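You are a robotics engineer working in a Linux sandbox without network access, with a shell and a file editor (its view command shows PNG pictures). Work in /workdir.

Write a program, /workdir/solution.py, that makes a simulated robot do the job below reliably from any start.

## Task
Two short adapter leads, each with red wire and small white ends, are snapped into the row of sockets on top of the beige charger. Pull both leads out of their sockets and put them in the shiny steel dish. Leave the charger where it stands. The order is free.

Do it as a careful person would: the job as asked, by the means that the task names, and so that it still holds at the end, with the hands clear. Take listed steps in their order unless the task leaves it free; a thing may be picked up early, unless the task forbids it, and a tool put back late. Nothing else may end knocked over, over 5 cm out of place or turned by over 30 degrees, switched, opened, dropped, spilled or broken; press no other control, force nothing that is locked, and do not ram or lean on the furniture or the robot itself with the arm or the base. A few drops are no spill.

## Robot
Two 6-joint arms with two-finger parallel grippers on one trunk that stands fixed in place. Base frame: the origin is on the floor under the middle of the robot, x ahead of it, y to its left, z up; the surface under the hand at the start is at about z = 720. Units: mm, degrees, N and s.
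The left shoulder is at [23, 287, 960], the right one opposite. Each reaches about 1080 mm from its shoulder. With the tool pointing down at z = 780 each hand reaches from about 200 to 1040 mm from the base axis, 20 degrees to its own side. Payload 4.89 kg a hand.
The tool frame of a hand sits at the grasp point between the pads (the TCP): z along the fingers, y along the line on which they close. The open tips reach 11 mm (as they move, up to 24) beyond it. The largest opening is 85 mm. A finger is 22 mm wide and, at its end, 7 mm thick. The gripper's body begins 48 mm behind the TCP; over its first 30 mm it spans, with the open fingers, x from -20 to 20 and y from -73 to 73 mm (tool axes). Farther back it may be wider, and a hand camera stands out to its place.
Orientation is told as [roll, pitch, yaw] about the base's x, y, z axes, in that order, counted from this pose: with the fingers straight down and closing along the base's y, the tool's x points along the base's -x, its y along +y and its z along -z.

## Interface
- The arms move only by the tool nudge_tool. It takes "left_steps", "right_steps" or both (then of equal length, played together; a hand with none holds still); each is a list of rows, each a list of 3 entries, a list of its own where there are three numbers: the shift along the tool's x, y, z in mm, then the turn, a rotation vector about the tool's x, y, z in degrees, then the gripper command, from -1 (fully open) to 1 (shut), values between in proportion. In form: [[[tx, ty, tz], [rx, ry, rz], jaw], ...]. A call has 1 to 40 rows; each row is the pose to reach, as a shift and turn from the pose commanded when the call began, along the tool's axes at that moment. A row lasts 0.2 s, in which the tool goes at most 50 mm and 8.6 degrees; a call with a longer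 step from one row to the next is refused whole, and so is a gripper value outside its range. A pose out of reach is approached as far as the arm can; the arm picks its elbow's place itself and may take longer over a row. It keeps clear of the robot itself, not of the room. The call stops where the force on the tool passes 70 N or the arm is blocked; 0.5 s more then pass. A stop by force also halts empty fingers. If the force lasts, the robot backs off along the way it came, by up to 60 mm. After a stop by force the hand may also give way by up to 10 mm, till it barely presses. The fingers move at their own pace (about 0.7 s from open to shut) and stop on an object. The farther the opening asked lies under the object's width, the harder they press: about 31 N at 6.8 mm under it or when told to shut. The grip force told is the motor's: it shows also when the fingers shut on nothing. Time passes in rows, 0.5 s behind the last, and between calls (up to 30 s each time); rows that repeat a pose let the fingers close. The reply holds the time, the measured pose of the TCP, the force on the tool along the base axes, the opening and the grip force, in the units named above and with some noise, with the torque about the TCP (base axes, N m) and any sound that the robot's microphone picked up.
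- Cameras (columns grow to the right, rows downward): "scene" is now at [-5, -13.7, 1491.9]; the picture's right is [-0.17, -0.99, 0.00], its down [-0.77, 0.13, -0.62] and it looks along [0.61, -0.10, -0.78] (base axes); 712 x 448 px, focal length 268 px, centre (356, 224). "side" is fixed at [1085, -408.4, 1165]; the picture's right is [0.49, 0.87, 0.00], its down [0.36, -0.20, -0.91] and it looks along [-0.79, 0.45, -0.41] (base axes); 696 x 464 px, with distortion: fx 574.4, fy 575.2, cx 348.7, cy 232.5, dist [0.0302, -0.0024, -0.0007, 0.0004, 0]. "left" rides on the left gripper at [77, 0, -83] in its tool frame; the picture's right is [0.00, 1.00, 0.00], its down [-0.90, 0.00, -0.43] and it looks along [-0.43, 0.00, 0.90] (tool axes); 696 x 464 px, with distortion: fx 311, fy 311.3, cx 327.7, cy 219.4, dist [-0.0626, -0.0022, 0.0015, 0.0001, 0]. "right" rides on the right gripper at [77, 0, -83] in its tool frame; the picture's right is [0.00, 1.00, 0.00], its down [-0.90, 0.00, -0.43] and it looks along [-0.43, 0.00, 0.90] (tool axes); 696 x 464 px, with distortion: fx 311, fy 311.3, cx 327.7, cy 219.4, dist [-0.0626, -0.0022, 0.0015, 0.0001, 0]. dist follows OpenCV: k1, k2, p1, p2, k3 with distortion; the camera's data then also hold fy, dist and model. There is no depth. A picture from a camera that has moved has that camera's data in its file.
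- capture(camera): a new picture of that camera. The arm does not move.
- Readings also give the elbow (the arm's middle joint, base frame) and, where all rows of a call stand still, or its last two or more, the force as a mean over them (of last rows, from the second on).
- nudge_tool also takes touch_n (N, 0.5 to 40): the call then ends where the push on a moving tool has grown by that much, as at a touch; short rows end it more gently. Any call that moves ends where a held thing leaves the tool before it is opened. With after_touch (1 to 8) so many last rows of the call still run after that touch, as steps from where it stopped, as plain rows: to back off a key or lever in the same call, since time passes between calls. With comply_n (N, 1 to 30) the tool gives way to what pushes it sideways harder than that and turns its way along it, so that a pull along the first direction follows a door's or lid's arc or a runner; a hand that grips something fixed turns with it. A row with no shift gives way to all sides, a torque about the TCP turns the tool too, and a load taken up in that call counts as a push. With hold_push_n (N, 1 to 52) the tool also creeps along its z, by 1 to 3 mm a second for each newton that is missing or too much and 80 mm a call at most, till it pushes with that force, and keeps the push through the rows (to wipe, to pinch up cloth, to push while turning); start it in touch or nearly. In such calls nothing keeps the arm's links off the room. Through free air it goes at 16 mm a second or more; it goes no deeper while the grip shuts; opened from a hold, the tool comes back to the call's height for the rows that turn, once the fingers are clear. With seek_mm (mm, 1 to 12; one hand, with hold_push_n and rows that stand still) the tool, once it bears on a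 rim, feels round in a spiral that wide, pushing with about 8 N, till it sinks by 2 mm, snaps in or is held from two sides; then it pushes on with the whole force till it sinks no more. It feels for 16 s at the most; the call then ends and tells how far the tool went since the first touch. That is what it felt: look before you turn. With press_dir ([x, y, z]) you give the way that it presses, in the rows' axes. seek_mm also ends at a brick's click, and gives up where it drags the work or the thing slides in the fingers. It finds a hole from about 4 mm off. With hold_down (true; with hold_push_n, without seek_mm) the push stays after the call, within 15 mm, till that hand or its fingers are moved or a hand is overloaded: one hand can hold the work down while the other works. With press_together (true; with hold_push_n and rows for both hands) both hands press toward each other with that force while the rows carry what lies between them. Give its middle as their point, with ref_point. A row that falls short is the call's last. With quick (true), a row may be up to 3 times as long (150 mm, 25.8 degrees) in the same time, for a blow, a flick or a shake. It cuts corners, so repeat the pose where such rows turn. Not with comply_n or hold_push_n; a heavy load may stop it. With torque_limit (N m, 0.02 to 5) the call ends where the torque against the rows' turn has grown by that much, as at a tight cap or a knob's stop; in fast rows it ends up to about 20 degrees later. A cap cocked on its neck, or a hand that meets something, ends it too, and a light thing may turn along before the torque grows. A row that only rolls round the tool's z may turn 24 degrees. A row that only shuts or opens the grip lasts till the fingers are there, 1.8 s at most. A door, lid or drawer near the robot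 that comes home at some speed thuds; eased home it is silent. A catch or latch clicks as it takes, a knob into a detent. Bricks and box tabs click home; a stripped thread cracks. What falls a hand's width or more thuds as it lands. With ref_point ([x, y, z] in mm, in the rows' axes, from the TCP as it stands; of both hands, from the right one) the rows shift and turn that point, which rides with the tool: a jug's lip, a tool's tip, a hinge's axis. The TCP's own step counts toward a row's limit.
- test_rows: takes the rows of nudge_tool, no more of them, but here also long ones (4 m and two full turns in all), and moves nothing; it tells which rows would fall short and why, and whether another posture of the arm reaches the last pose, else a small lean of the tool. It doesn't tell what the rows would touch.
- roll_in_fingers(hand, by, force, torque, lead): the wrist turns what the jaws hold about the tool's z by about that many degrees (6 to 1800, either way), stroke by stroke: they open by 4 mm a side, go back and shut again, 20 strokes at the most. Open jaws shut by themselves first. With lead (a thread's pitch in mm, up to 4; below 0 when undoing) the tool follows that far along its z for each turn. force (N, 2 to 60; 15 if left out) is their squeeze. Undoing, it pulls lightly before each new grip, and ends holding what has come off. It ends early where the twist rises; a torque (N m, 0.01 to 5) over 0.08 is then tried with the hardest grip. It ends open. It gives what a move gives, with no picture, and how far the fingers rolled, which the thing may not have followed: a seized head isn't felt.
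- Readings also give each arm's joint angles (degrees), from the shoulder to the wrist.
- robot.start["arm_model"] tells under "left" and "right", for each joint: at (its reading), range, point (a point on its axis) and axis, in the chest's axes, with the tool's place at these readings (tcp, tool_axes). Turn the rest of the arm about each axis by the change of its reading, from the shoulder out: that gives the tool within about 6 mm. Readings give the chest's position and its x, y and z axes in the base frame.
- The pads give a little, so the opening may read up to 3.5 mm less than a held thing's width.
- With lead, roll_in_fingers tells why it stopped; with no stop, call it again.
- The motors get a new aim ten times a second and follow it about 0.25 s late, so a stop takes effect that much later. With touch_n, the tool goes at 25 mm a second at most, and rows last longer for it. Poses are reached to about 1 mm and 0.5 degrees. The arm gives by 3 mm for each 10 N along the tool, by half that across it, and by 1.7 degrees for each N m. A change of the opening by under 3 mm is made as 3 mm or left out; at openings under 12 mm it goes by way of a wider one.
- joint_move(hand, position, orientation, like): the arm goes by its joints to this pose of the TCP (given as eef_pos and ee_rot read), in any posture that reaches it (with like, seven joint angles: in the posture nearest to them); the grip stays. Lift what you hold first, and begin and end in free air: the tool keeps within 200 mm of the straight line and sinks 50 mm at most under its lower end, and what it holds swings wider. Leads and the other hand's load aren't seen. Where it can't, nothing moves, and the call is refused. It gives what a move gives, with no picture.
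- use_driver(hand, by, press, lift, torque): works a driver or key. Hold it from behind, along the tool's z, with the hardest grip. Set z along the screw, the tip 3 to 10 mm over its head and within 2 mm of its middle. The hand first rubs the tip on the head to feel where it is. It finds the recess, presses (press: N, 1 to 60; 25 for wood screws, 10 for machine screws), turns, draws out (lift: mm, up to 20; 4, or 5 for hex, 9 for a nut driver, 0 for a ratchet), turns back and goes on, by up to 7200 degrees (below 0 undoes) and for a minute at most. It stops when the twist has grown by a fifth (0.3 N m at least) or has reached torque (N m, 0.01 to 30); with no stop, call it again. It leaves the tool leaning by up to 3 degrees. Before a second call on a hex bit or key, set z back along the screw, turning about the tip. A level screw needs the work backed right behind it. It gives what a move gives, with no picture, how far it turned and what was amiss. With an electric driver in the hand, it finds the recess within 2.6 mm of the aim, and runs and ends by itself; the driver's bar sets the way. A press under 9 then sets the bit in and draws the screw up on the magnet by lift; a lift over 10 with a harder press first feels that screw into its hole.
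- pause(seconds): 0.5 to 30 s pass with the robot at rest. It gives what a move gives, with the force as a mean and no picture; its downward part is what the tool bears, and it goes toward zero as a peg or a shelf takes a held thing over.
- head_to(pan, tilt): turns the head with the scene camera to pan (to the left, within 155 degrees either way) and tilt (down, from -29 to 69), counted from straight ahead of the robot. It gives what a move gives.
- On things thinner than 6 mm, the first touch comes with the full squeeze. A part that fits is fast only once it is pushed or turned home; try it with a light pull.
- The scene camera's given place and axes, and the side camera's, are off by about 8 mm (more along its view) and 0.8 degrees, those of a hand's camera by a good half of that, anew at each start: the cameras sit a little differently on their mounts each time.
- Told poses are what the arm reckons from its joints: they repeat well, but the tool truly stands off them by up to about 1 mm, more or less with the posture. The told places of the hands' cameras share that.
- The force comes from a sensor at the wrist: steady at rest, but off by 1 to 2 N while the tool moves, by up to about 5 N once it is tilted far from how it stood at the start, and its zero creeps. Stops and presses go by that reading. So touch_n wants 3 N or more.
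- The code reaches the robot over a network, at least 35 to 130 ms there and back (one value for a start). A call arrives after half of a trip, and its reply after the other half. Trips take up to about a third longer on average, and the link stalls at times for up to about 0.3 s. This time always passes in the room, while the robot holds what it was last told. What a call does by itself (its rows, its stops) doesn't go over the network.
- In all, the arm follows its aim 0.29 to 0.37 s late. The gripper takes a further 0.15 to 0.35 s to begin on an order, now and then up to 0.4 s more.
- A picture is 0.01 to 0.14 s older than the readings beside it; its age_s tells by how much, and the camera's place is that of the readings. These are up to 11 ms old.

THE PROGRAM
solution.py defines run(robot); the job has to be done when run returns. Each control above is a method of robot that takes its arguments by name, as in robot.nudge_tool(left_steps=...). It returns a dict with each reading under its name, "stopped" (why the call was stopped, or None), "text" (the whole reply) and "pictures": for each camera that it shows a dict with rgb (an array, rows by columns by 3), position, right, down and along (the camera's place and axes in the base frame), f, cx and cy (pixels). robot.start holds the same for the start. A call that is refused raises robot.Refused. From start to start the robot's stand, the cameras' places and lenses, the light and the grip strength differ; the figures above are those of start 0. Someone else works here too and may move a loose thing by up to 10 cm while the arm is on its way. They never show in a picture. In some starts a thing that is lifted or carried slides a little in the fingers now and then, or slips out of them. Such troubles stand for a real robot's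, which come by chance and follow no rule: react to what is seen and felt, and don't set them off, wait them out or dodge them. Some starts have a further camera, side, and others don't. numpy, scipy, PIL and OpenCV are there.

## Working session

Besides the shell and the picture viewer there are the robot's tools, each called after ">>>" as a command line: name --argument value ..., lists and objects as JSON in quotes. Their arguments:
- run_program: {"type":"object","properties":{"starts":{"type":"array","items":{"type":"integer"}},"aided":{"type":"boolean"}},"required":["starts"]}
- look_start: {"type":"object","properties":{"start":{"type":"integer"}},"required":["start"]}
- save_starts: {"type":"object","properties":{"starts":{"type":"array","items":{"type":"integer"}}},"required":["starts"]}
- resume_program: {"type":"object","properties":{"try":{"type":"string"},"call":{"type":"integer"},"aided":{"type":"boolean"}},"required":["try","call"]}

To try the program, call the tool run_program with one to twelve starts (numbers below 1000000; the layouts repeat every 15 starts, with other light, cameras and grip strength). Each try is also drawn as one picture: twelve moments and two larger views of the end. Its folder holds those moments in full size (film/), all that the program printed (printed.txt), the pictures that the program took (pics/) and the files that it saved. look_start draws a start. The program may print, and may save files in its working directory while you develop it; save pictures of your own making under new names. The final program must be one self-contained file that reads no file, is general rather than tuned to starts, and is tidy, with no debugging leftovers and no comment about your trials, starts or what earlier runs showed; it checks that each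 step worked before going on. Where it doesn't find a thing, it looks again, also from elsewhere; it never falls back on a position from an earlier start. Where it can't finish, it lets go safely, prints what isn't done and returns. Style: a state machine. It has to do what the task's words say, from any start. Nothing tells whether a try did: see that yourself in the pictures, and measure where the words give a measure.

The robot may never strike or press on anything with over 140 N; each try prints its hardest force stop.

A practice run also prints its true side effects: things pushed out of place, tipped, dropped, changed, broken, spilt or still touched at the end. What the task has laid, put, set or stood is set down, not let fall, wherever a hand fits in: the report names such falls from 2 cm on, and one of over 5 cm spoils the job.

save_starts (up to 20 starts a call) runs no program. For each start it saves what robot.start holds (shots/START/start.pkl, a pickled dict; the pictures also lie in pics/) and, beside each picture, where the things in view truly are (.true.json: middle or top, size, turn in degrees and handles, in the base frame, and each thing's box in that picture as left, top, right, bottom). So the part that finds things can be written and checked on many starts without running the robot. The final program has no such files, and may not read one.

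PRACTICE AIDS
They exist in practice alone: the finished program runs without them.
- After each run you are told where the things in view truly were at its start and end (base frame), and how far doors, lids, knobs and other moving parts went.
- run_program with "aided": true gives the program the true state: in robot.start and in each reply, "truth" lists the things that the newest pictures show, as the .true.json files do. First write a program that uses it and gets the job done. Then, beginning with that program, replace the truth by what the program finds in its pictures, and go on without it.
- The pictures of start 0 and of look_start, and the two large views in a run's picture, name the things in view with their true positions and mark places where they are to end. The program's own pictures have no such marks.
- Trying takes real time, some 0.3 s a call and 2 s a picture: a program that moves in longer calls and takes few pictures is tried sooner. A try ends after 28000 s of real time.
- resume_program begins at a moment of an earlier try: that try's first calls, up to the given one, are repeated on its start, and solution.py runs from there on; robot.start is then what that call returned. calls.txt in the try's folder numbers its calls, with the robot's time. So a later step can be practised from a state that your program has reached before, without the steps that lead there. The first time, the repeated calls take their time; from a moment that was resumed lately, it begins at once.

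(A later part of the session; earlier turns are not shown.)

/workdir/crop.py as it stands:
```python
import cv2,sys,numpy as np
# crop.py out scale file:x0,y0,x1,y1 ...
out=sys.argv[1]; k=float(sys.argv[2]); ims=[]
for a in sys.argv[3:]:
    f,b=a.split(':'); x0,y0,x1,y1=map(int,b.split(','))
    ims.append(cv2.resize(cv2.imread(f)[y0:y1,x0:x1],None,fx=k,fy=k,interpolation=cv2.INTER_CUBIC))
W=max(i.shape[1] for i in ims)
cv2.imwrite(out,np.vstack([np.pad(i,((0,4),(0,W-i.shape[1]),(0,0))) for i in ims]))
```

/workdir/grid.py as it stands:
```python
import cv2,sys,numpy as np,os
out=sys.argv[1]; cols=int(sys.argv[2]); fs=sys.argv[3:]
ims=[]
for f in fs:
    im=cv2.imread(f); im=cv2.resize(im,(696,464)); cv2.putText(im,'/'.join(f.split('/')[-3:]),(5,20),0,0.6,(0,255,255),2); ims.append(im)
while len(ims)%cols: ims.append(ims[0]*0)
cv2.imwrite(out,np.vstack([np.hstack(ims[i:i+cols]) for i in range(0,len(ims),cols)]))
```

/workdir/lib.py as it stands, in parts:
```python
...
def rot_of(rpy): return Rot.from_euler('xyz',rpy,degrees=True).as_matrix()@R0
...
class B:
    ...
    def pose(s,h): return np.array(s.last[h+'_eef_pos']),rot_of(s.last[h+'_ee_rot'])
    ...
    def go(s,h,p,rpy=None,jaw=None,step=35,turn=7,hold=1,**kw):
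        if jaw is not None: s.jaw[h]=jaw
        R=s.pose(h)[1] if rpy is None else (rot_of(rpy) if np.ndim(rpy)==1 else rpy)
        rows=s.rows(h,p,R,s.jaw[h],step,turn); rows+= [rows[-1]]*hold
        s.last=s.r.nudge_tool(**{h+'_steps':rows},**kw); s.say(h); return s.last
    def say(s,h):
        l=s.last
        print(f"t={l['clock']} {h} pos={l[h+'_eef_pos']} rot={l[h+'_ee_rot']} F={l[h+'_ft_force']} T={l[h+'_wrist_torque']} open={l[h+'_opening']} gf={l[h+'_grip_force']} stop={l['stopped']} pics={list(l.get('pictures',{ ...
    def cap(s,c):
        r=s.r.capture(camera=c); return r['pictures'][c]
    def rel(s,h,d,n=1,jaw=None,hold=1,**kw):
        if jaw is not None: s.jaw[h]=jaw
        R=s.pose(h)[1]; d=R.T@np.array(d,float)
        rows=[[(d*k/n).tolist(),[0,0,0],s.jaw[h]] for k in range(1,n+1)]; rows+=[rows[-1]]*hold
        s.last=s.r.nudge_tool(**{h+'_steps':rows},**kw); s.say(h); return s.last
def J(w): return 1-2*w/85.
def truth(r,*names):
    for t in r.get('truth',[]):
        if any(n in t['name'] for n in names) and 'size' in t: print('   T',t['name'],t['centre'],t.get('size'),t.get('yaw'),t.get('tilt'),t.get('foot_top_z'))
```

>>> run_program --starts '[0]' --aided true

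```text
start 0: the program ran to its end; ended at 24 s after 22 calls; force stops 0; side effects: none; picture: runs/003_start0/film.png
truly, at the start (base frame, mm): red adapter lead middle [396.0, 39.0, 758.0], turned -90.0 degrees; steel parts dish middle [555.0, -235.0, 741.0], turned -90.0 degrees; red adapter lead middle [396.0, 97.0, 756.0], turned -90.0 degrees; grey wash bowl middle [713.0, -285.0, 747.0], turned -90.0 degrees; purple flight battery middle [551.0, 132.0, 733.0], turned -4.0 degrees; orange flight battery middle [551.0, 198.0, 733.0], turned 1.0 degrees; six-port charger charge key middle [435.0, 92.0, 746.0], slid to -0.0 (shut 0.0, open 2.0); six-port charger store key middle [435.0, 72.0, 746.0], slid to -0.0 (shut 0.0, open 2.0); purple battery lead middle [631.0, 133.0, 728.0]; green flight battery middle [551.0, 262.0, 733.0], turned -2.0 degrees; orange battery lead middle [631.0, 206.0, 728.0]; six-port charger port two middle [405.0, 77.0, 746.0], slid to -0.0 (shut 0.0, open 0.0); six-port charger port three middle [405.0, 59.0, 746.0], slid to -0.0 (shut 0.0, open 0.0); green battery lead middle [624.0, 266.0, 728.0]; beige six-port charger middle [420.0, 50.0, 733.0], turned -90.0 degrees; six-port charger port five middle [405.0, 23.0, 746.0], slid to -0.0 (shut 0.0, open 0.0)
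truly, at the end (base frame, mm): red adapter lead middle [396.0, 39.0, 758.0], turned -90.0 degrees; steel parts dish middle [555.0, -235.0, 741.0], turned -90.0 degrees; red adapter lead middle [396.0, 97.0, 756.0], turned -90.0 degrees; six-port charger port two middle [405.0, 77.0, 746.0], slid to -0.0 (shut 0.0, open 0.0); six-port charger charge key middle [435.0, 92.0, 746.0], slid to -0.0 (shut 0.0, open 2.0); six-port charger port three middle [405.0, 59.0, 746.0], slid to -0.0 (shut 0.0, open 0.0); six-port charger port four middle [405.0, 41.0, 746.0], slid to -0.0 (shut 0.0, open 0.0); beige six-port charger middle [420.0, 50.0, 733.0], turned -90.0 degrees; six-port charger port six middle [405.0, 5.0, 746.0], slid to -0.0 (shut 0.0, open 0.0); six-port charger power inlet middle [420.0, -8.0, 732.0], slid to -0.0 (shut 0.0, open 0.0); six-port charger port five middle [405.0, 23.0, 746.0], slid to -0.0 (shut 0.0, open 0.0); purple flight battery middle [551.0, 132.0, 733.0], turned -4.0 degrees; kitchen scale tare button middle [531.0, -101.0, 739.0], slid to -0.0 (shut 0.0, open 2.0); orange flight battery middle [551.0, 198.0, 733.0], turned 1.0 degrees; green flight battery middle [551.0, 262.0, 733.0], turned -2.0 degrees; kitchen scale middle [620.0, -50.0, 729.0], turned -93.0 degrees
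truly, parts that move: six-port charger charge key slides from 0 (shut) to 2 (open) mm: -0 at the start, -0 to -0 on the way, -0 at the end; six-port charger store key slides from 0 (shut) to 2 (open) mm: -0 at the start, -0 to -0 on the way, -0 at the end; six-port charger port two slides from 0 (shut) to 0 (open) mm: -0 at the start, -0 to -0 on the way, -0 at the end; six-port charger port three slides from 0 (shut) to 0 (open) mm: -0 at the start, -0 to -0 on the way, -0 at the end; six-port charger port five slides from 0 (shut) to 0 (open) mm: -0 at the start, -0 to -0 on the way, -0 at the end; six-port charger port six slides from 0 (shut) to 0 (open) mm: -0 at the start, -0 to -0 on the way, -0 at the end; six-port charger power inlet slides from 0 (shut) to 0 (open) mm: -0 at the start, -0 to -0 on the way, -0 at the end; kitchen scale tare button slides from 0 (shut) to 2 (open) mm: -0 at the start, -0 to -0 on the way, -0 at the end
en=85.2 gf=0.1 stop=None pics=[] []
t=9.2 right pos=[399.3, -60.0, 780.2] rot=[0.1, -45.1, 90.0] F=[3.4, -0.7, 0.3] T=[0.01, 0.34, 0.36] open=85.2 gf=0.1 stop=None pics=[] []
t=11.1 left pos=[409.8, 94.9, 849.6] rot=[0.3, -0.2, 0.0] F=[-0.2, 0.3, 0.1] T=[-0.04, -0.03, 0.0] open=16.4 gf=0.0 stop=None pics=[] []
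t=12.4 left pos=[407.8, 95.2, 800.0] rot=[-0.2, 0.0, 0.0] F=[-0.5, -0.1, 0.4] T=[0.01, -0.07, 0.01] open=16.4 gf=0.1 stop=None pics=[] []
t=13.7 left pos=[409.6, 94.9, 777.8] rot=[-0.2, 0.0, 0.0] F=[-0.2, -0.3, 0.8] T=[0.04, -0.04, 0.01] open=16.4 gf=0.0 stop=None pics=[] []
t=16.9 left pos=[409.7, 94.7, 769.8] rot=[-0.2, 0.0, 0.0] F=[-0.1, -0.2, 0.8] T=[0.02, -0.02, 0.02] open=16.4 gf=0.0 stop=stopped in row 11 (left hand): the force on the tool changed by as much as was asked; the commanded pose now lies on the row's line, as far along as the tool got pics=[] []
clock: 16.9
left_eef_pos: [409.7, 94.7, 769.8]
left_ee_rot: [-0.2, 0.0, 0.0]
left_ft_force: [-0.1, -0.2, 0.8]
left_wrist_torque: [0.02, -0.02, 0.02]
left_opening: 16.4
left_grip_force: 0.0
left_joint angles: [26.5, 22.6, 0.0, 127.6, 150.3, 89.8, 26.5]
left_elbow: [203.1, 341.2, 1351.9]
right_eef_pos: [399.4, -60.0, 780.3]
right_ee_rot: [0.0, -45.0, 90.0]
right_ft_force: [2.7, -0.3, 0.3]
right_wrist_torque: [-0.03, 0.28, 0.28]
right_opening: 85.2
right_grip_force: 0.1
right_joint angles: [8.9, 30.8, 0.0, 142.1, 181.7, 45.7, -77.5]
right_elbow: [274.0, -379.0, 1325.2]
left joints allow a turn about the tool's z of: [200.0, -140.0]
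chest position: [-0.0, -0.1, 959.9]
chest axes: [[1.0, 0.0, 0.0], [0.0, 1.0, 0.0], [0.0, 0.0, 1.0]]
head pan, tilt: [-9.6, 51.5]
stopped in row 11 (left hand): the force on the tool changed by as much as was asked; the commanded pose now lies on the row's line, as far along as the tool got
t=18.0 left pos=[409.7, 94.7, 769.8] rot=[-0.2, 0.0, 0.0] F=[0.0, 0.1, 0.4] T=[-0.03, -0.02, 0.02] open=16.4 gf=0.0 stop=None pics=[] []
t=19.7 left pos=[409.9, 94.7, 770.9] rot=[-0.2, 0.0, 0.0] F=[-0.1, 0.2, 0.8] T=[-0.03, -0.02, 0.01] open=16.4 gf=0.1 stop=None pics=[] []
t=21.0 left pos=[409.9, 94.7, 771.9] rot=[-0.2, 0.0, 0.0] F=[0.2, -0.2, 0.5] T=[0.03, 0.01, -0.01] open=16.4 gf=0.0 stop=None pics=[] []
t=22.3 left pos=[409.7, 94.6, 773.2] rot=[-0.2, 0.0, 0.0] F=[-0.2, 0.2, 0.3] T=[-0.03, -0.03, 0.01] open=16.4 gf=0.1 stop=None pics=[] []
t=23.6 left pos=[409.9, 94.4, 773.8] rot=[-0.2, 0.0, 0.0] F=[-0.5, -0.1, 0.0] T=[0.01, -0.07, -0.01] open=16.4 gf=0.1 stop=None pics=[] []
```

```bash
cd /workdir; P=runs/003_start0/pics; ls $P | grep png; F=($(ls $P/*.png | grep -v /000_)); python3 grid.py v/a.png 2 ${F[0]} ${F[1]} ${F[2]} ${F[3]} ${F[5]} ${F[6]}
```

```text
000_left.png
000_right.png
000_scene.png
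000_side.png
005_right.png
007_right.png
011_left.png
013_left.png
014_right.png
018_left.png
019_right.png
025_left.png
026_right.png
```

View /workdir/v/a.png

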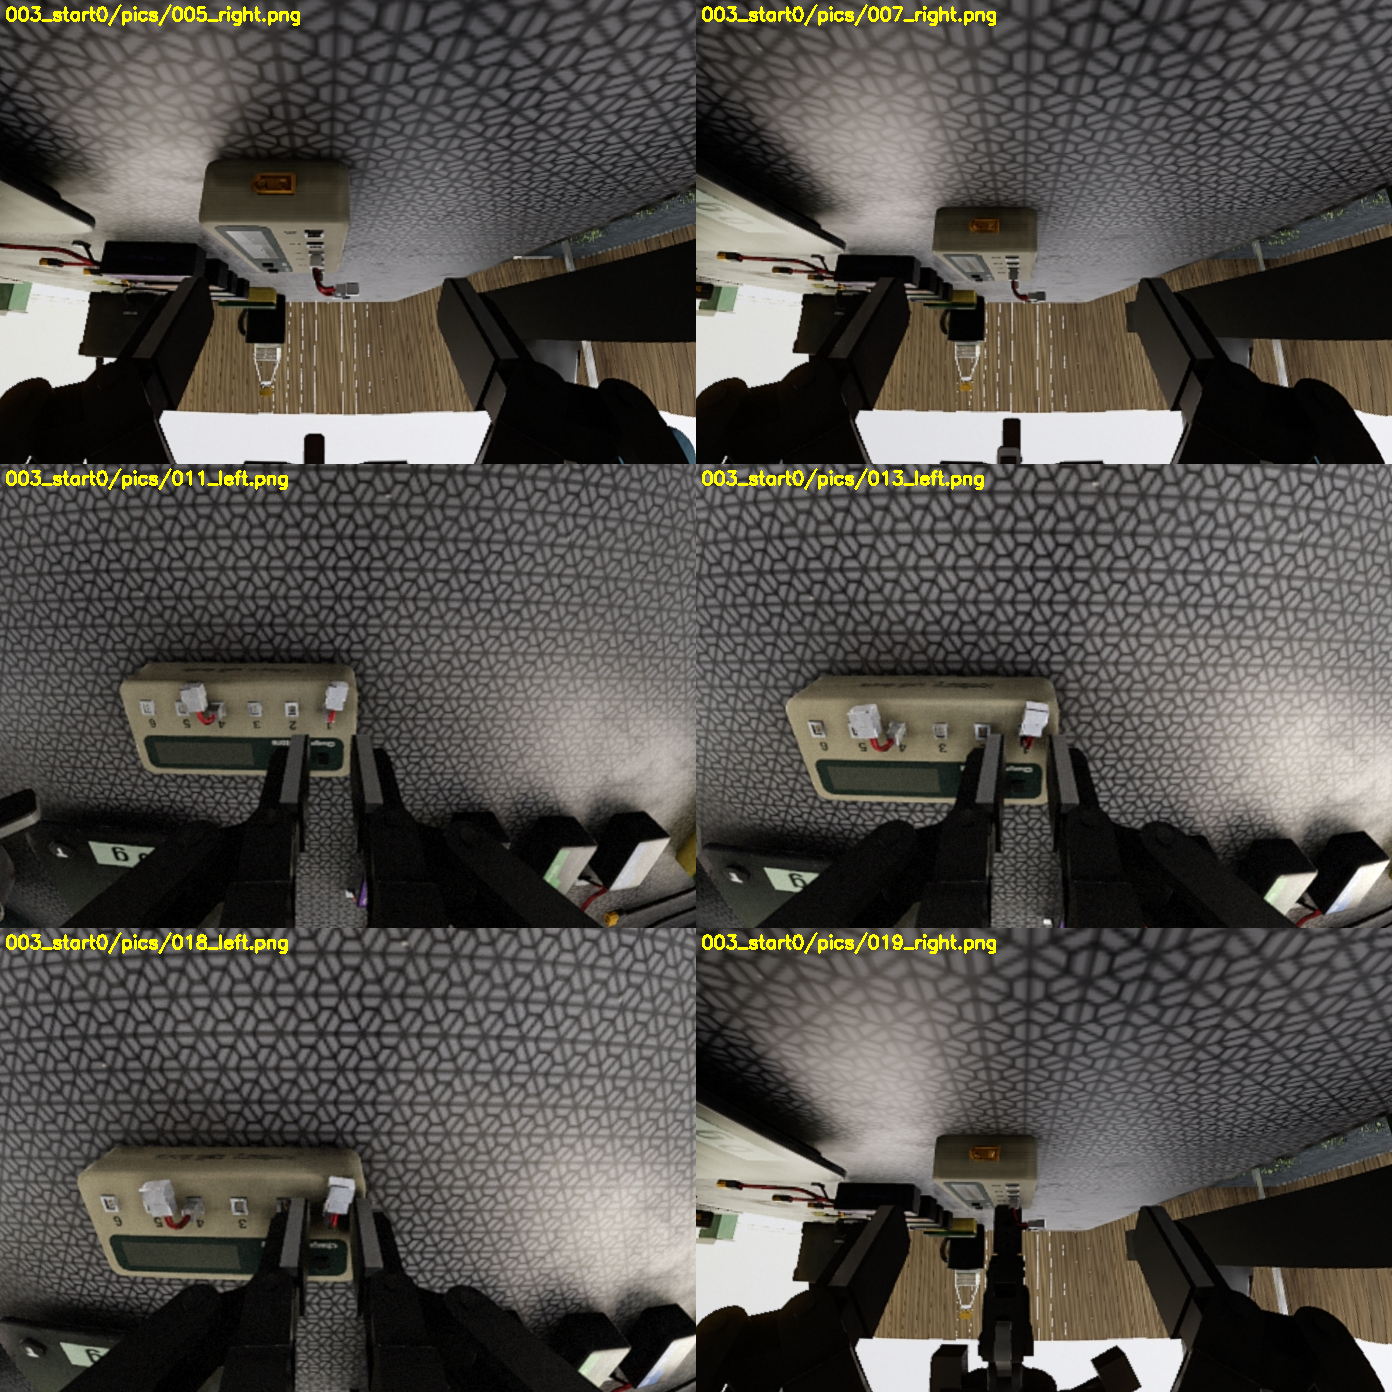

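```bash
cd /workdir; cat runs/003_start0/calls.txt | tail -12; P=runs/003_start0/pics; python3 crop.py v/a.png 6 $P/005_right.png:190,190,400,310; cat lib.py > solution.py; cat >> solution.py <<'E'
def run(robot):
    b=B(robot); b.jaw['left']=J(16); b.say('left')
    b.rel('left',[0,0,0],jaw=1,hold=5)
    b.cap('left')
    for i in range(12):
        r=b.rel('left',[0,0,1.0],hold=2)
    r=robot.capture(camera='right'); truth(r,'adapter','beige')
    b.cap('left')
    b.rel('left',[0,0,15.0],n=5,hold=2)
    r=robot.capture(camera='right'); truth(r,'adapter','beige')
    b.cap('left')
E
```

```text
11 13.9 s capture
12 14.0 s capture
13 16.9 s nudge_tool
14 18.0 s pause
15 18.2 s capture
16 18.3 s capture
17 19.7 s nudge_tool
18 21.0 s nudge_tool
19 22.3 s nudge_tool
20 23.6 s nudge_tool
21 23.7 s capture
22 23.9 s capture
```

View /workdir/v/a.png

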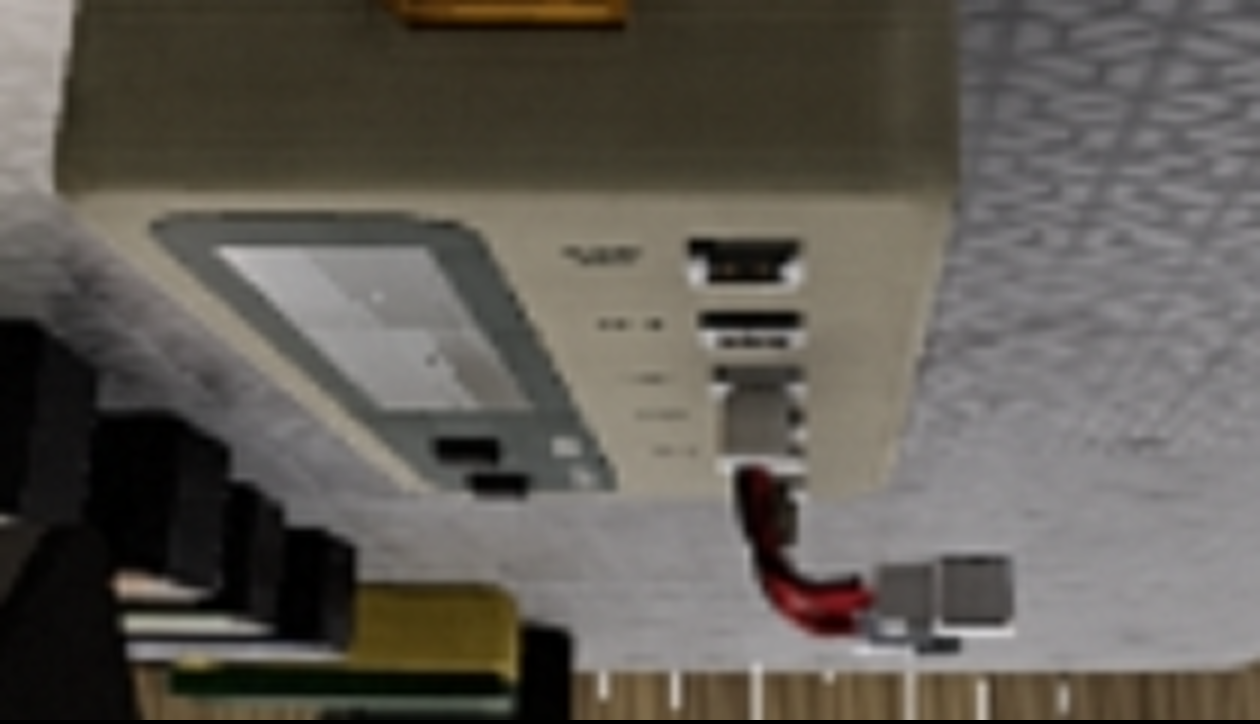

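>>> resume_program --try "003_start0" --call 19 --aided true

```text
start 0: the program ran to its end; ended at 43 s after 19 calls; force stops 0; side effects: six charger was pushed out of place; adapter lead is still touched; picture: runs/004_start0/film.png
truly, at the start (base frame, mm): red adapter lead middle [396.0, 39.0, 758.0], turned -90.0 degrees; steel parts dish middle [555.0, -235.0, 741.0], turned -90.0 degrees; red adapter lead middle [396.0, 97.0, 756.0], turned -90.0 degrees; grey wash bowl middle [713.0, -285.0, 747.0], turned -90.0 degrees; purple flight battery middle [551.0, 132.0, 733.0], turned -4.0 degrees; orange flight battery middle [551.0, 198.0, 733.0], turned 1.0 degrees; six-port charger charge key middle [435.0, 92.0, 746.0], slid to -0.0 (shut 0.0, open 2.0); six-port charger store key middle [435.0, 72.0, 746.0], slid to -0.0 (shut 0.0, open 2.0); purple battery lead middle [631.0, 133.0, 728.0]; green flight battery middle [551.0, 262.0, 733.0], turned -2.0 degrees; orange battery lead middle [631.0, 206.0, 728.0]; six-port charger port two middle [405.0, 77.0, 746.0], slid to -0.0 (shut 0.0, open 0.0); six-port charger port three middle [405.0, 59.0, 746.0], slid to -0.0 (shut 0.0, open 0.0); green battery lead middle [624.0, 266.0, 728.0]; beige six-port charger middle [420.0, 50.0, 733.0], turned -90.0 degrees; six-port charger port five middle [405.0, 23.0, 746.0], slid to -0.0 (shut 0.0, open 0.0)
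truly, at the end (base frame, mm): red adapter lead middle [396.0, 39.0, 781.0], turned -90.0 degrees; steel parts dish middle [555.0, -235.0, 741.0], turned -90.0 degrees; red adapter lead middle [396.0, 98.0, 783.0], turned -90.0 degrees; six-port charger port two middle [405.0, 78.0, 771.0], slid to -0.0 (shut 0.0, open 0.0); six-port charger store key middle [435.0, 73.0, 772.0], slid to -0.0 (shut 0.0, open 2.0); six-port charger port three middle [405.0, 60.0, 770.0], slid to -0.0 (shut 0.0, open 0.0); six-port charger port four middle [405.0, 42.0, 769.0], slid to -0.0 (shut 0.0, open 0.0); beige six-port charger middle [420.0, 52.0, 757.0], turned -90.0 degrees; six-port charger power inlet middle [419.0, -5.0, 752.0], slid to -0.0 (shut 0.0, open 0.0); six-port charger port six middle [405.0, 6.0, 767.0], slid to -0.0 (shut 0.0, open 0.0); kitchen scale tare button middle [531.0, -101.0, 739.0], slid to -0.0 (shut 0.0, open 2.0); purple flight battery middle [551.0, 132.0, 733.0], turned -4.0 degrees; orange flight battery middle [551.0, 198.0, 733.0], turned 1.0 degrees; green flight battery middle [551.0, 262.0, 733.0], turned -2.0 degrees; kitchen scale middle [620.0, -50.0, 729.0], turned -93.0 degrees; purple battery lead middle [631.0, 133.0, 728.0]
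truly, parts that move: six-port charger charge key slides from 0 (shut) to 2 (open) mm: -0 at the start, -0 to -0 on the way, -0 at the end; six-port charger store key slides from 0 (shut) to 2 (open) mm: -0 at the start, -0 to -0 on the way, -0 at the end; six-port charger port two slides from 0 (shut) to 0 (open) mm: -0 at the start, -0 to -0 on the way, -0 at the end; six-port charger port three slides from 0 (shut) to 0 (open) mm: -0 at the start, -0 to -0 on the way, -0 at the end; six-port charger port five slides from 0 (shut) to 0 (open) mm: -0 at the start, -0 to -0 on the way, -0 at the end; six-port charger port six slides from 0 (shut) to 0 (open) mm: -0 at the start, -0 to -0 on the way, -0 at the end; six-port charger power inlet slides from 0 (shut) to 0 (open) mm: -0 at the start, -0 to -0 on the way, -0 at the end; kitchen scale tare button slides from 0 (shut) to 2 (open) mm: -0 at the start, -0 to -0 on the way, -0 at the end
.03, 0.01] open=16.4 gf=0.0 stop=None pics=[] []
t=24.6 left pos=[409.7, 94.6, 773.0] rot=[-0.3, 0.0, 0.0] F=[-0.1, 0.1, 0.2] T=[-0.02, -0.01, -0.01] open=4.4 gf=27.7 stop=None pics=[] []
t=26.0 left pos=[409.6, 94.7, 773.8] rot=[-0.2, 0.0, 0.0] F=[0.0, 0.2, 0.2] T=[-0.04, 0.0, -0.01] open=4.4 gf=28.1 stop=None pics=[] []
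t=27.3 left pos=[409.8, 94.5, 774.3] rot=[-0.2, 0.0, 0.0] F=[-0.1, -0.5, -0.2] T=[0.07, -0.01, -0.02] open=4.4 gf=28.0 stop=None pics=[] []
t=28.6 left pos=[409.7, 94.8, 775.3] rot=[-0.2, 0.0, 0.0] F=[-0.2, 0.0, -1.1] T=[0.02, -0.04, -0.01] open=4.4 gf=28.0 stop=None pics=[] []
t=30.0 left pos=[409.8, 94.7, 776.6] rot=[-0.2, 0.0, 0.0] F=[0.1, -0.6, -1.3] T=[0.11, 0.02, -0.01] open=4.8 gf=27.4 stop=None pics=[] []
t=31.3 left pos=[409.7, 94.7, 777.2] rot=[-0.2, 0.0, 0.0] F=[-0.3, -0.1, -1.0] T=[0.07, -0.04, 0.0] open=4.8 gf=28.3 stop=None pics=[] []
t=32.6 left pos=[409.8, 94.9, 778.4] rot=[-0.1, 0.0, 0.0] F=[0.3, -0.6, -1.5] T=[0.14, 0.04, 0.0] open=4.8 gf=28.5 stop=None pics=[] []
t=33.9 left pos=[409.7, 95.0, 779.5] rot=[-0.1, 0.0, 0.0] F=[-0.3, -0.4, -1.9] T=[0.12, -0.05, 0.0] open=4.8 gf=28.3 stop=None pics=[] []
t=35.4 left pos=[409.7, 95.0, 780.0] rot=[-0.1, 0.0, 0.0] F=[-0.3, -0.1, -2.2] T=[0.07, -0.04, 0.01] open=4.8 gf=28.0 stop=None pics=[] []
t=36.7 left pos=[409.4, 95.0, 781.8] rot=[-0.1, 0.0, 0.0] F=[-0.2, -0.5, -0.8] T=[0.13, -0.04, 0.01] open=4.8 gf=28.3 stop=None pics=[] []
t=38.0 left pos=[409.8, 95.0, 782.2] rot=[-0.1, 0.0, 0.0] F=[0.0, -0.2, -1.6] T=[0.09, -0.01, 0.0] open=4.8 gf=28.0 stop=None pics=[] []
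t=39.3 left pos=[409.5, 95.1, 783.4] rot=[-0.1, 0.0, 0.0] F=[0.0, -0.3, -1.9] T=[0.1, 0.0, 0.0] open=4.8 gf=27.8 stop=None pics=[] []
t=40.6 left pos=[409.8, 95.3, 784.1] rot=[-0.1, 0.0, 0.0] F=[-0.3, 0.0, -1.3] T=[0.07, -0.05, -0.01] open=4.8 gf=27.3 stop=None pics=[] []
   T red adapter lead [396.0, 39.0, 765.0] [9.0, 24.0, 19.0] -90.0 4 [755.0, 775.0]
   T red adapter lead [396.0, 98.0, 767.0] [9.0, 24.0, 16.0] -90.0 3 [759.0, 776.0]
   T beige six-port charger [420.0, 52.0, 741.0] [118.0, 58.0, 26.0] -90.0 4 [724.0, 758.0]
t=43.0 left pos=[409.7, 95.2, 800.0] rot=[-0.1, 0.0, 0.0] F=[-0.3, 0.0, -1.1] T=[0.06, -0.03, -0.01] open=4.8 gf=27.5 stop=None pics=[] []
   T red adapter lead [396.0, 39.0, 781.0] [9.0, 24.0, 19.0] -90.0 4 [771.0, 791.0]
   T red adapter lead [396.0, 98.0, 783.0] [9.0, 24.0, 16.0] -90.0 3 [775.0, 791.0]
   T beige six-port charger [420.0, 52.0, 757.0] [118.0, 58.0, 26.0] -90.0 4 [740.0, 774.0]
```

```bash
cd /workdir; cat lib.py > solution.py; cat >> solution.py <<'E'
def run(robot):
    b=B(robot); b.jaw['left']=J(16); b.say('left')
    b.rel('left',[0,0,-0.5],jaw=1,hold=5)
    b.go('right',[420,-200,880],[0,0,90],jaw=1)
    b.go('right',[420,-200,880],[0,0,0])
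    b.go('right',[420,-200,880],[0,0,-90])
    R=rot_of([0,55,-90]); off=R@np.array([-11,0,24.])
    b.go('right',np.array([426,-100,800])-off,R)
    for y in (40,50,60,70):
        rows=b.rows('right',np.array([426,y,752])-off,R,1,35,7)
        print(y,robot.test_rows(right_steps=rows)['text'][-400:])
    b.go('right',np.array([426,0,775])-off,R)
    b.go('right',np.array([426,52,755])-off,R)
    b.cap('right'); b.cap('side'); b.cap('left')
    b.rel('right',[0,0,-14],n=10,touch_n=4)
    print('contact',b.pose('right')[0]+off)
    Rm=b.pose('right')[1]
    b.last=robot.nudge_tool(right_steps=[[[0,0,0],[0,0,0],1]]*8,hold_push_n=30,press_dir=(Rm.T@[0,0,-1.]).tolist(),hold_down=True); b.say('right'); b.say('left'); print(b.last['text'][-300:])
    for i in range(12):
        r=b.rel('left',[0,0,0.8],hold=2); print('     R',r['right_ft_force'],r['right_eef_pos'])
    r=robot.capture(camera='right'); truth(r,'adapter','beige')
    b.cap('left'); b.cap('side')
    b.rel('left',[0,0,15.0],n=5,hold=2)
    r=robot.capture(camera='right'); truth(r,'adapter','beige')
    b.cap('left')
E
```

```text
(no output)
```

>>> resume_program --try "003_start0" --call 19 --aided true

```text
start 0: the program ran to its end; ended at 64 s after 34 calls; force stops 0; side effects: six charger is still touched; adapter lead is still touched; picture: runs/005_start0/film.png
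truly, at the start (base frame, mm): red adapter lead middle [396.0, 39.0, 758.0], turned -90.0 degrees; steel parts dish middle [555.0, -235.0, 741.0], turned -90.0 degrees; red adapter lead middle [396.0, 97.0, 756.0], turned -90.0 degrees; grey wash bowl middle [713.0, -285.0, 747.0], turned -90.0 degrees; purple flight battery middle [551.0, 132.0, 733.0], turned -4.0 degrees; orange flight battery middle [551.0, 198.0, 733.0], turned 1.0 degrees; six-port charger charge key middle [435.0, 92.0, 746.0], slid to -0.0 (shut 0.0, open 2.0); six-port charger store key middle [435.0, 72.0, 746.0], slid to -0.0 (shut 0.0, open 2.0); purple battery lead middle [631.0, 133.0, 728.0]; green flight battery middle [551.0, 262.0, 733.0], turned -2.0 degrees; orange battery lead middle [631.0, 206.0, 728.0]; six-port charger port two middle [405.0, 77.0, 746.0], slid to -0.0 (shut 0.0, open 0.0); six-port charger port three middle [405.0, 59.0, 746.0], slid to -0.0 (shut 0.0, open 0.0); green battery lead middle [624.0, 266.0, 728.0]; beige six-port charger middle [420.0, 50.0, 733.0], turned -90.0 degrees; six-port charger port five middle [405.0, 23.0, 746.0], slid to -0.0 (shut 0.0, open 0.0)
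truly, at the end (base frame, mm): red adapter lead middle [396.0, 39.0, 757.0], turned -90.0 degrees; steel parts dish middle [555.0, -235.0, 741.0], turned -90.0 degrees; red adapter lead middle [395.0, 97.0, 781.0], turned -90.0 degrees; six-port charger port four middle [405.0, 41.0, 746.0], slid to -0.0 (shut 0.0, open 0.0); six-port charger port five middle [405.0, 23.0, 746.0], slid to -0.0 (shut 0.0, open 0.0); six-port charger port three middle [405.0, 59.0, 746.0], slid to -0.0 (shut 0.0, open 0.0); beige six-port charger middle [420.0, 50.0, 733.0], turned -90.0 degrees; six-port charger store key middle [435.0, 72.0, 746.0], slid to -0.0 (shut 0.0, open 2.0); six-port charger port six middle [405.0, 5.0, 746.0], slid to -0.0 (shut 0.0, open 0.0); six-port charger port two middle [405.0, 77.0, 746.0], slid to -0.0 (shut 0.0, open 0.0); six-port charger port one middle [405.0, 95.0, 746.0], slid to -0.0 (shut 0.0, open 0.0); six-port charger charge key middle [435.0, 92.0, 746.0], slid to -0.0 (shut 0.0, open 2.0); six-port charger power inlet middle [420.0, -8.0, 732.0], slid to -0.0 (shut 0.0, open 0.0); purple flight battery middle [551.0, 132.0, 733.0], turned -4.0 degrees; kitchen scale tare button middle [531.0, -101.0, 739.0], slid to -0.0 (shut 0.0, open 2.0); orange flight battery middle [551.0, 198.0, 733.0], turned 1.0 degrees
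truly, parts that move: six-port charger charge key slides from 0 (shut) to 2 (open) mm: -0 at the start, -0 to -0 on the way, -0 at the end; six-port charger store key slides from 0 (shut) to 2 (open) mm: -0 at the start, -0 to -0 on the way, -0 at the end; six-port charger port two slides from 0 (shut) to 0 (open) mm: -0 at the start, -0 to -0 on the way, -0 at the end; six-port charger port three slides from 0 (shut) to 0 (open) mm: -0 at the start, -0 to -0 on the way, -0 at the end; six-port charger port five slides from 0 (shut) to 0 (open) mm: -0 at the start, -0 to -0 on the way, -0 at the end; six-port charger port four slides from 0 (shut) to 0 (open) mm: -0 at the start, -0 to -0 on the way, -0 at the end; six-port charger port six slides from 0 (shut) to 0 (open) mm: -0 at the start, -0 to -0 on the way, -0 at the end; six-port charger power inlet slides from 0 (shut) to 0 (open) mm: -0 at the start, -0 to -0 on the way, -0 at the end
8, 767.3]
t=49.2 left pos=[410.0, 94.0, 775.2] rot=[-0.2, 0.0, 0.0] F=[-0.4, -0.1, 0.0] T=[0.01, -0.05, -0.01] open=4.8 gf=27.5 stop=None pics=[] []
     R [0.7, -2.7, 29.3] [426.2, 37.8, 767.3]
t=50.5 left pos=[409.7, 94.0, 775.4] rot=[-0.2, 0.0, 0.0] F=[-0.1, 0.1, 0.0] T=[0.01, -0.02, -0.01] open=4.8 gf=27.7 stop=None pics=[] []
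     R [0.6, -2.2, 29.4] [426.2, 37.8, 767.3]
t=51.8 left pos=[409.2, 94.1, 776.8] rot=[-0.2, 0.0, 0.0] F=[-0.4, 0.2, 0.2] T=[-0.02, -0.07, 0.0] open=4.8 gf=27.9 stop=None pics=[] []
     R [1.1, -2.1, 29.7] [426.2, 37.8, 767.3]
t=53.1 left pos=[409.2, 95.1, 777.9] rot=[-0.2, 0.0, 0.0] F=[-0.1, 0.3, 0.8] T=[-0.05, -0.03, -0.01] open=4.8 gf=27.5 stop=None pics=[] []
     R [0.6, -2.4, 28.8] [426.2, 37.8, 767.3]
t=54.4 left pos=[409.4, 94.8, 778.3] rot=[-0.2, 0.0, 0.0] F=[0.1, -0.2, 0.3] T=[0.03, 0.0, 0.0] open=4.8 gf=28.0 stop=None pics=[] []
     R [0.7, -2.3, 29.7] [426.2, 37.8, 767.3]
t=55.7 left pos=[409.0, 94.7, 779.4] rot=[-0.2, 0.0, 0.0] F=[-0.2, 0.1, 0.7] T=[-0.03, -0.04, 0.0] open=4.8 gf=27.8 stop=None pics=[] []
     R [0.7, -2.1, 29.4] [426.2, 37.9, 767.3]
t=57.0 left pos=[409.0, 94.7, 779.4] rot=[-0.2, 0.0, 0.0] F=[0.0, 0.2, 0.8] T=[-0.04, -0.03, 0.0] open=4.8 gf=27.8 stop=None pics=[] []
     R [0.5, -2.2, 29.1] [426.2, 37.9, 767.3]
t=58.4 left pos=[409.5, 94.1, 780.9] rot=[-0.2, 0.0, 0.0] F=[-0.4, 0.0, -0.2] T=[-0.02, -0.06, 0.01] open=4.8 gf=28.1 stop=None pics=[] []
     R [0.6, -2.0, 28.5] [426.3, 37.9, 767.3]
t=59.7 left pos=[409.1, 94.2, 782.1] rot=[-0.2, 0.0, 0.0] F=[0.2, -0.2, 0.3] T=[0.03, 0.01, -0.01] open=4.8 gf=28.0 stop=None pics=[] []
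     R [1.0, -2.0, 29.1] [426.3, 37.9, 767.3]
t=61.0 left pos=[409.1, 94.2, 782.1] rot=[-0.2, 0.0, 0.0] F=[0.3, 0.3, -0.2] T=[-0.05, 0.02, -0.01] open=4.8 gf=27.6 stop=None pics=[] []
     R [1.0, -1.8, 29.4] [426.3, 37.9, 767.3]
   T red adapter lead [396.0, 39.0, 757.0] [9.0, 24.0, 19.0] -90.0 0 [748.0, 767.0]
   T red adapter lead [395.0, 97.0, 765.0] [9.0, 24.0, 16.0] -90.0 1 [757.0, 774.0]
   T beige six-port charger [420.0, 50.0, 733.0] [118.0, 58.0, 26.0] -90.0 0 [720.0, 746.0]
t=63.5 left pos=[409.1, 94.4, 797.7] rot=[-0.2, 0.0, 0.0] F=[0.1, 0.5, -0.5] T=[-0.08, 0.01, 0.0] open=4.8 gf=27.7 stop=None pics=[] []
   T red adapter lead [396.0, 39.0, 757.0] [9.0, 24.0, 19.0] -90.0 0 [748.0, 767.0]
   T red adapter lead [395.0, 97.0, 781.0] [9.0, 24.0, 16.0] -90.0 1 [772.0, 789.0]
   T beige six-port charger [420.0, 50.0, 733.0] [118.0, 58.0, 26.0] -90.0 0 [720.0, 746.0]
```

```bash
cd /workdir; cut -c1-260 runs/005_start0/printed.txt | grep -v "^right_\|^left_\|^chest\|^head" | head -60; P=runs/005_start0/pics; F=($(ls $P/*.png | grep -v /000_)); echo ${F[@]}; cat runs/005_start0/calls.txt | head -20; python3 grid.py v/a.png 2 ${F[@]: -8:2} ${F[@]: -2:2}
```

```text
t=22.3 left pos=[409.7, 94.5, 773.0] rot=[-0.2, 0.0, 0.0] F=[-0.2, 0.2, 0.3] T=[-0.03, -0.03, 0.01] open=16.4 gf=0.0 stop=None pics=[] []
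t=24.6 left pos=[409.7, 94.6, 773.0] rot=[-0.3, 0.0, 0.0] F=[-0.1, 0.1, 0.2] T=[-0.02, -0.01, -0.01] open=4.4 gf=27.7 stop=None pics=[] []
t=26.9 right pos=[419.6, -200.0, 880.0] rot=[-0.1, 0.1, 89.9] F=[-0.3, 1.1, 0.1] T=[-0.17, -0.05, 0.01] open=0.0 gf=21.8 stop=None pics=[] []
t=30.4 right pos=[420.5, -199.8, 879.8] rot=[0.1, 0.0, 0.3] F=[0.1, 0.2, 0.5] T=[-0.03, 0.01, -0.01] open=0.0 gf=21.8 stop=None pics=[] []
t=33.9 right pos=[420.2, -199.8, 880.0] rot=[0.0, -0.1, -90.1] F=[0.3, 0.5, 0.0] T=[-0.06, 0.04, 0.01] open=0.0 gf=22.1 stop=None pics=[] []
t=36.6 right pos=[425.5, -113.9, 823.6] rot=[0.0, 55.2, -89.9] F=[3.4, -1.4, 0.5] T=[0.03, 0.25, 0.41] open=0.0 gf=21.7 stop=None pics=[] []
40 every row is in reach
50 every row is in reach
60 every row is in reach
70 every row is in reach
t=38.7 right pos=[426.4, -13.3, 797.6] rot=[-0.4, 54.9, -90.5] F=[3.8, -1.7, 1.0] T=[-0.03, 0.27, 0.45] open=0.0 gf=22.4 stop=None pics=[] []
t=40.0 right pos=[426.5, 38.6, 777.7] rot=[0.3, 55.2, -89.8] F=[3.1, -1.9, 0.5] T=[0.05, 0.21, 0.37] open=0.0 gf=22.6 stop=None pics=[] []
t=43.0 right pos=[426.3, 38.2, 767.8] rot=[0.3, 55.2, -89.8] F=[3.4, -1.0, 2.1] T=[-0.16, 0.23, 0.4] open=0.0 gf=21.8 stop=stopped in row 9 (right hand): the force on the tool changed by as much as was asked; the commanded pose now lies on the row's line, as f
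contact [426.3         51.55030826 745.02349304]
t=45.3 right pos=[426.2, 37.8, 767.3] rot=[0.8, 56.4, -89.2] F=[0.6, -2.5, 29.5] T=[0.16, 0.33, 0.35] open=0.0 gf=20.8 stop=None pics=[] []
t=45.3 left pos=[409.3, 94.3, 773.0] rot=[-0.2, 0.0, 0.0] F=[0.0, 0.0, -0.2] T=[0.0, 0.0, 0.0] open=4.4 gf=27.3 stop=None pics=[] []
int angles: [17.6, 46.8, 0.0, 129.5, 201.0, 37.6, 119.6]
right joints allow a turn about the tool's z of: [50.0, -290.0]
t=46.6 left pos=[409.3, 94.3, 773.0] rot=[-0.2, 0.0, 0.0] F=[-0.2, -0.3, -0.6] T=[0.03, -0.03, 0.0] open=4.4 gf=27.8 stop=None pics=[] []
     R [0.6, -2.4, 29.1] [426.2, 37.8, 767.3]
t=47.9 left pos=[409.1, 94.4, 774.4] rot=[-0.2, 0.0, 0.0] F=[0.5, 0.2, 0.0] T=[0.01, -0.06, 0.0] open=4.4 gf=27.5 stop=None pics=[] []
     R [0.6, -2.4, 29.2] [426.2, 37.8, 767.3]
t=49.2 left pos=[410.0, 94.0, 775.2] rot=[-0.2, 0.0, 0.0] F=[-0.4, -0.1, 0.0] T=[0.01, -0.05, -0.01] open=4.8 gf=27.5 stop=None pics=[] []
     R [0.7, -2.7, 29.3] [426.2, 37.8, 767.3]
t=50.5 left pos=[409.7, 94.0, 775.4] rot=[-0.2, 0.0, 0.0] F=[-0.1, 0.1, 0.0] T=[0.01, -0.02, -0.01] open=4.8 gf=27.7 stop=None pics=[] []
     R [0.6, -2.2, 29.4] [426.2, 37.8, 767.3]
t=51.8 left pos=[409.2, 94.1, 776.8] rot=[-0.2, 0.0, 0.0] F=[-0.4, 0.2, 0.2] T=[-0.02, -0.07, 0.0] open=4.8 gf=27.9 stop=None pics=[] []
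     R [1.1, -2.1, 29.7] [426.2, 37.8, 767.3]
t=53.1 left pos=[409.2, 95.1, 777.9] rot=[-0.2, 0.0, 0.0] F=[-0.1, 0.3, 0.8] T=[-0.05, -0.03, -0.01] open=4.8 gf=27.5 stop=None pics=[] []
     R [0.6, -2.4, 28.8] [426.2, 37.8, 767.3]
t=54.4 left pos=[409.4, 94.8, 778.3] rot=[-0.2, 0.0, 0.0] F=[0.1, -0.2, 0.3] T=[0.03, 0.0, 0.0] open=4.8 gf=28.0 stop=None pics=[] []
     R [0.7, -2.3, 29.7] [426.2, 37.8, 767.3]
t=55.7 left pos=[409.0, 94.7, 779.4] rot=[-0.2, 0.0, 0.0] F=[-0.2, 0.1, 0.7] T=[-0.03, -0.04, 0.0] open=4.8 gf=27.8 stop=None pics=[] []
     R [0.7, -2.1, 29.4] [426.2, 37.9, 767.3]
t=57.0 left pos=[409.0, 94.7, 779.4] rot=[-0.2, 0.0, 0.0] F=[0.0, 0.2, 0.8] T=[-0.04, -0.03, 0.0] open=4.8 gf=27.8 stop=None pics=[] []
     R [0.5, -2.2, 29.1] [426.2, 37.9, 767.3]
t=58.4 left pos=[409.5, 94.1, 780.9] rot=[-0.2, 0.0, 0.0] F=[-0.4, 0.0, -0.2] T=[-0.02, -0.06, 0.01] open=4.8 gf=28.1 stop=None pics=[] []
     R [0.6, -2.0, 28.5] [426.3, 37.9, 767.3]
t=59.7 left pos=[409.1, 94.2, 782.1] rot=[-0.2, 0.0, 0.0] F=[0.2, -0.2, 0.3] T=[0.03, 0.01, -0.01] open=4.8 gf=28.0 stop=None pics=[] []
     R [1.0, -2.0, 29.1] [426.3, 37.9, 767.3]
t=61.0 left pos=[409.1, 94.2, 782.1] rot=[-0.2, 0.0, 0.0] F=[0.3, 0.3, -0.2] T=[-0.05, 0.02, -0.01] open=4.8 gf=27.6 stop=None pics=[] []
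     R [1.0, -1.8, 29.4] [426.3, 37.9, 767.3]
   T red adapter lead [396.0, 39.0, 757.0] [9.0, 24.0, 19.0] -90.0 0 [748.0, 767.0]
   T red adapter lead [395.0, 97.0, 765.0] [9.0, 24.0, 16.0] -90.0 1 [757.0, 774.0]
   T beige six-port charger [420.0, 50.0, 733.0] [118.0, 58.0, 26.0] -90.0 0 [720.0, 746.0]
t=63.5 left pos=[409.1, 94.4, 797.7] rot=[-0.2, 0.0, 0.0] F=[0.1, 0.5, -0.5] T=[-0.08, 0.01, 0.0] open=4.8 gf=27.7 stop=None pics=[] []
   T red adapter lead [396.0, 39.0, 757.0] [9.0, 24.0, 19.0] -90.0 0 [748.0, 767.0]
   T red adapter lead [395.0, 97.0, 781.0] [9.0, 24.0, 16.0] -90.0 1 [772.0, 789.0]
   T beige six-port charger [420.0, 50.0, 733.0] [118.0, 58.0, 26.0] -90.0 0 [720.0, 746.0]
runs/005_start0/pics/039_right.png runs/005_start0/pics/040_side.png runs/005_start0/pics/041_left.png runs/005_start0/pics/060_right.png runs/005_start0/pics/061_left.png runs/005_start0/pics/062_side.png runs/005_start0/pics/064_right.png runs/005_start0/pics/065_left.png
1 2.0 s nudge_tool
2 5.9 s nudge_tool
3 7.8 s nudge_tool
4 7.9 s capture
5 9.2 s nudge_tool
6 9.4 s capture
7 11.1 s nudge_tool
8 12.4 s nudge_tool
9 12.6 s capture
10 13.7 s nudge_tool
11 13.9 s capture
12 14.0 s capture
13 16.9 s nudge_tool
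14 18.0 s pause
15 18.2 s capture
16 18.3 s capture
17 19.7 s nudge_tool
18 21.0 s nudge_tool
19 22.3 s nudge_tool
20 24.6 s nudge_tool
```

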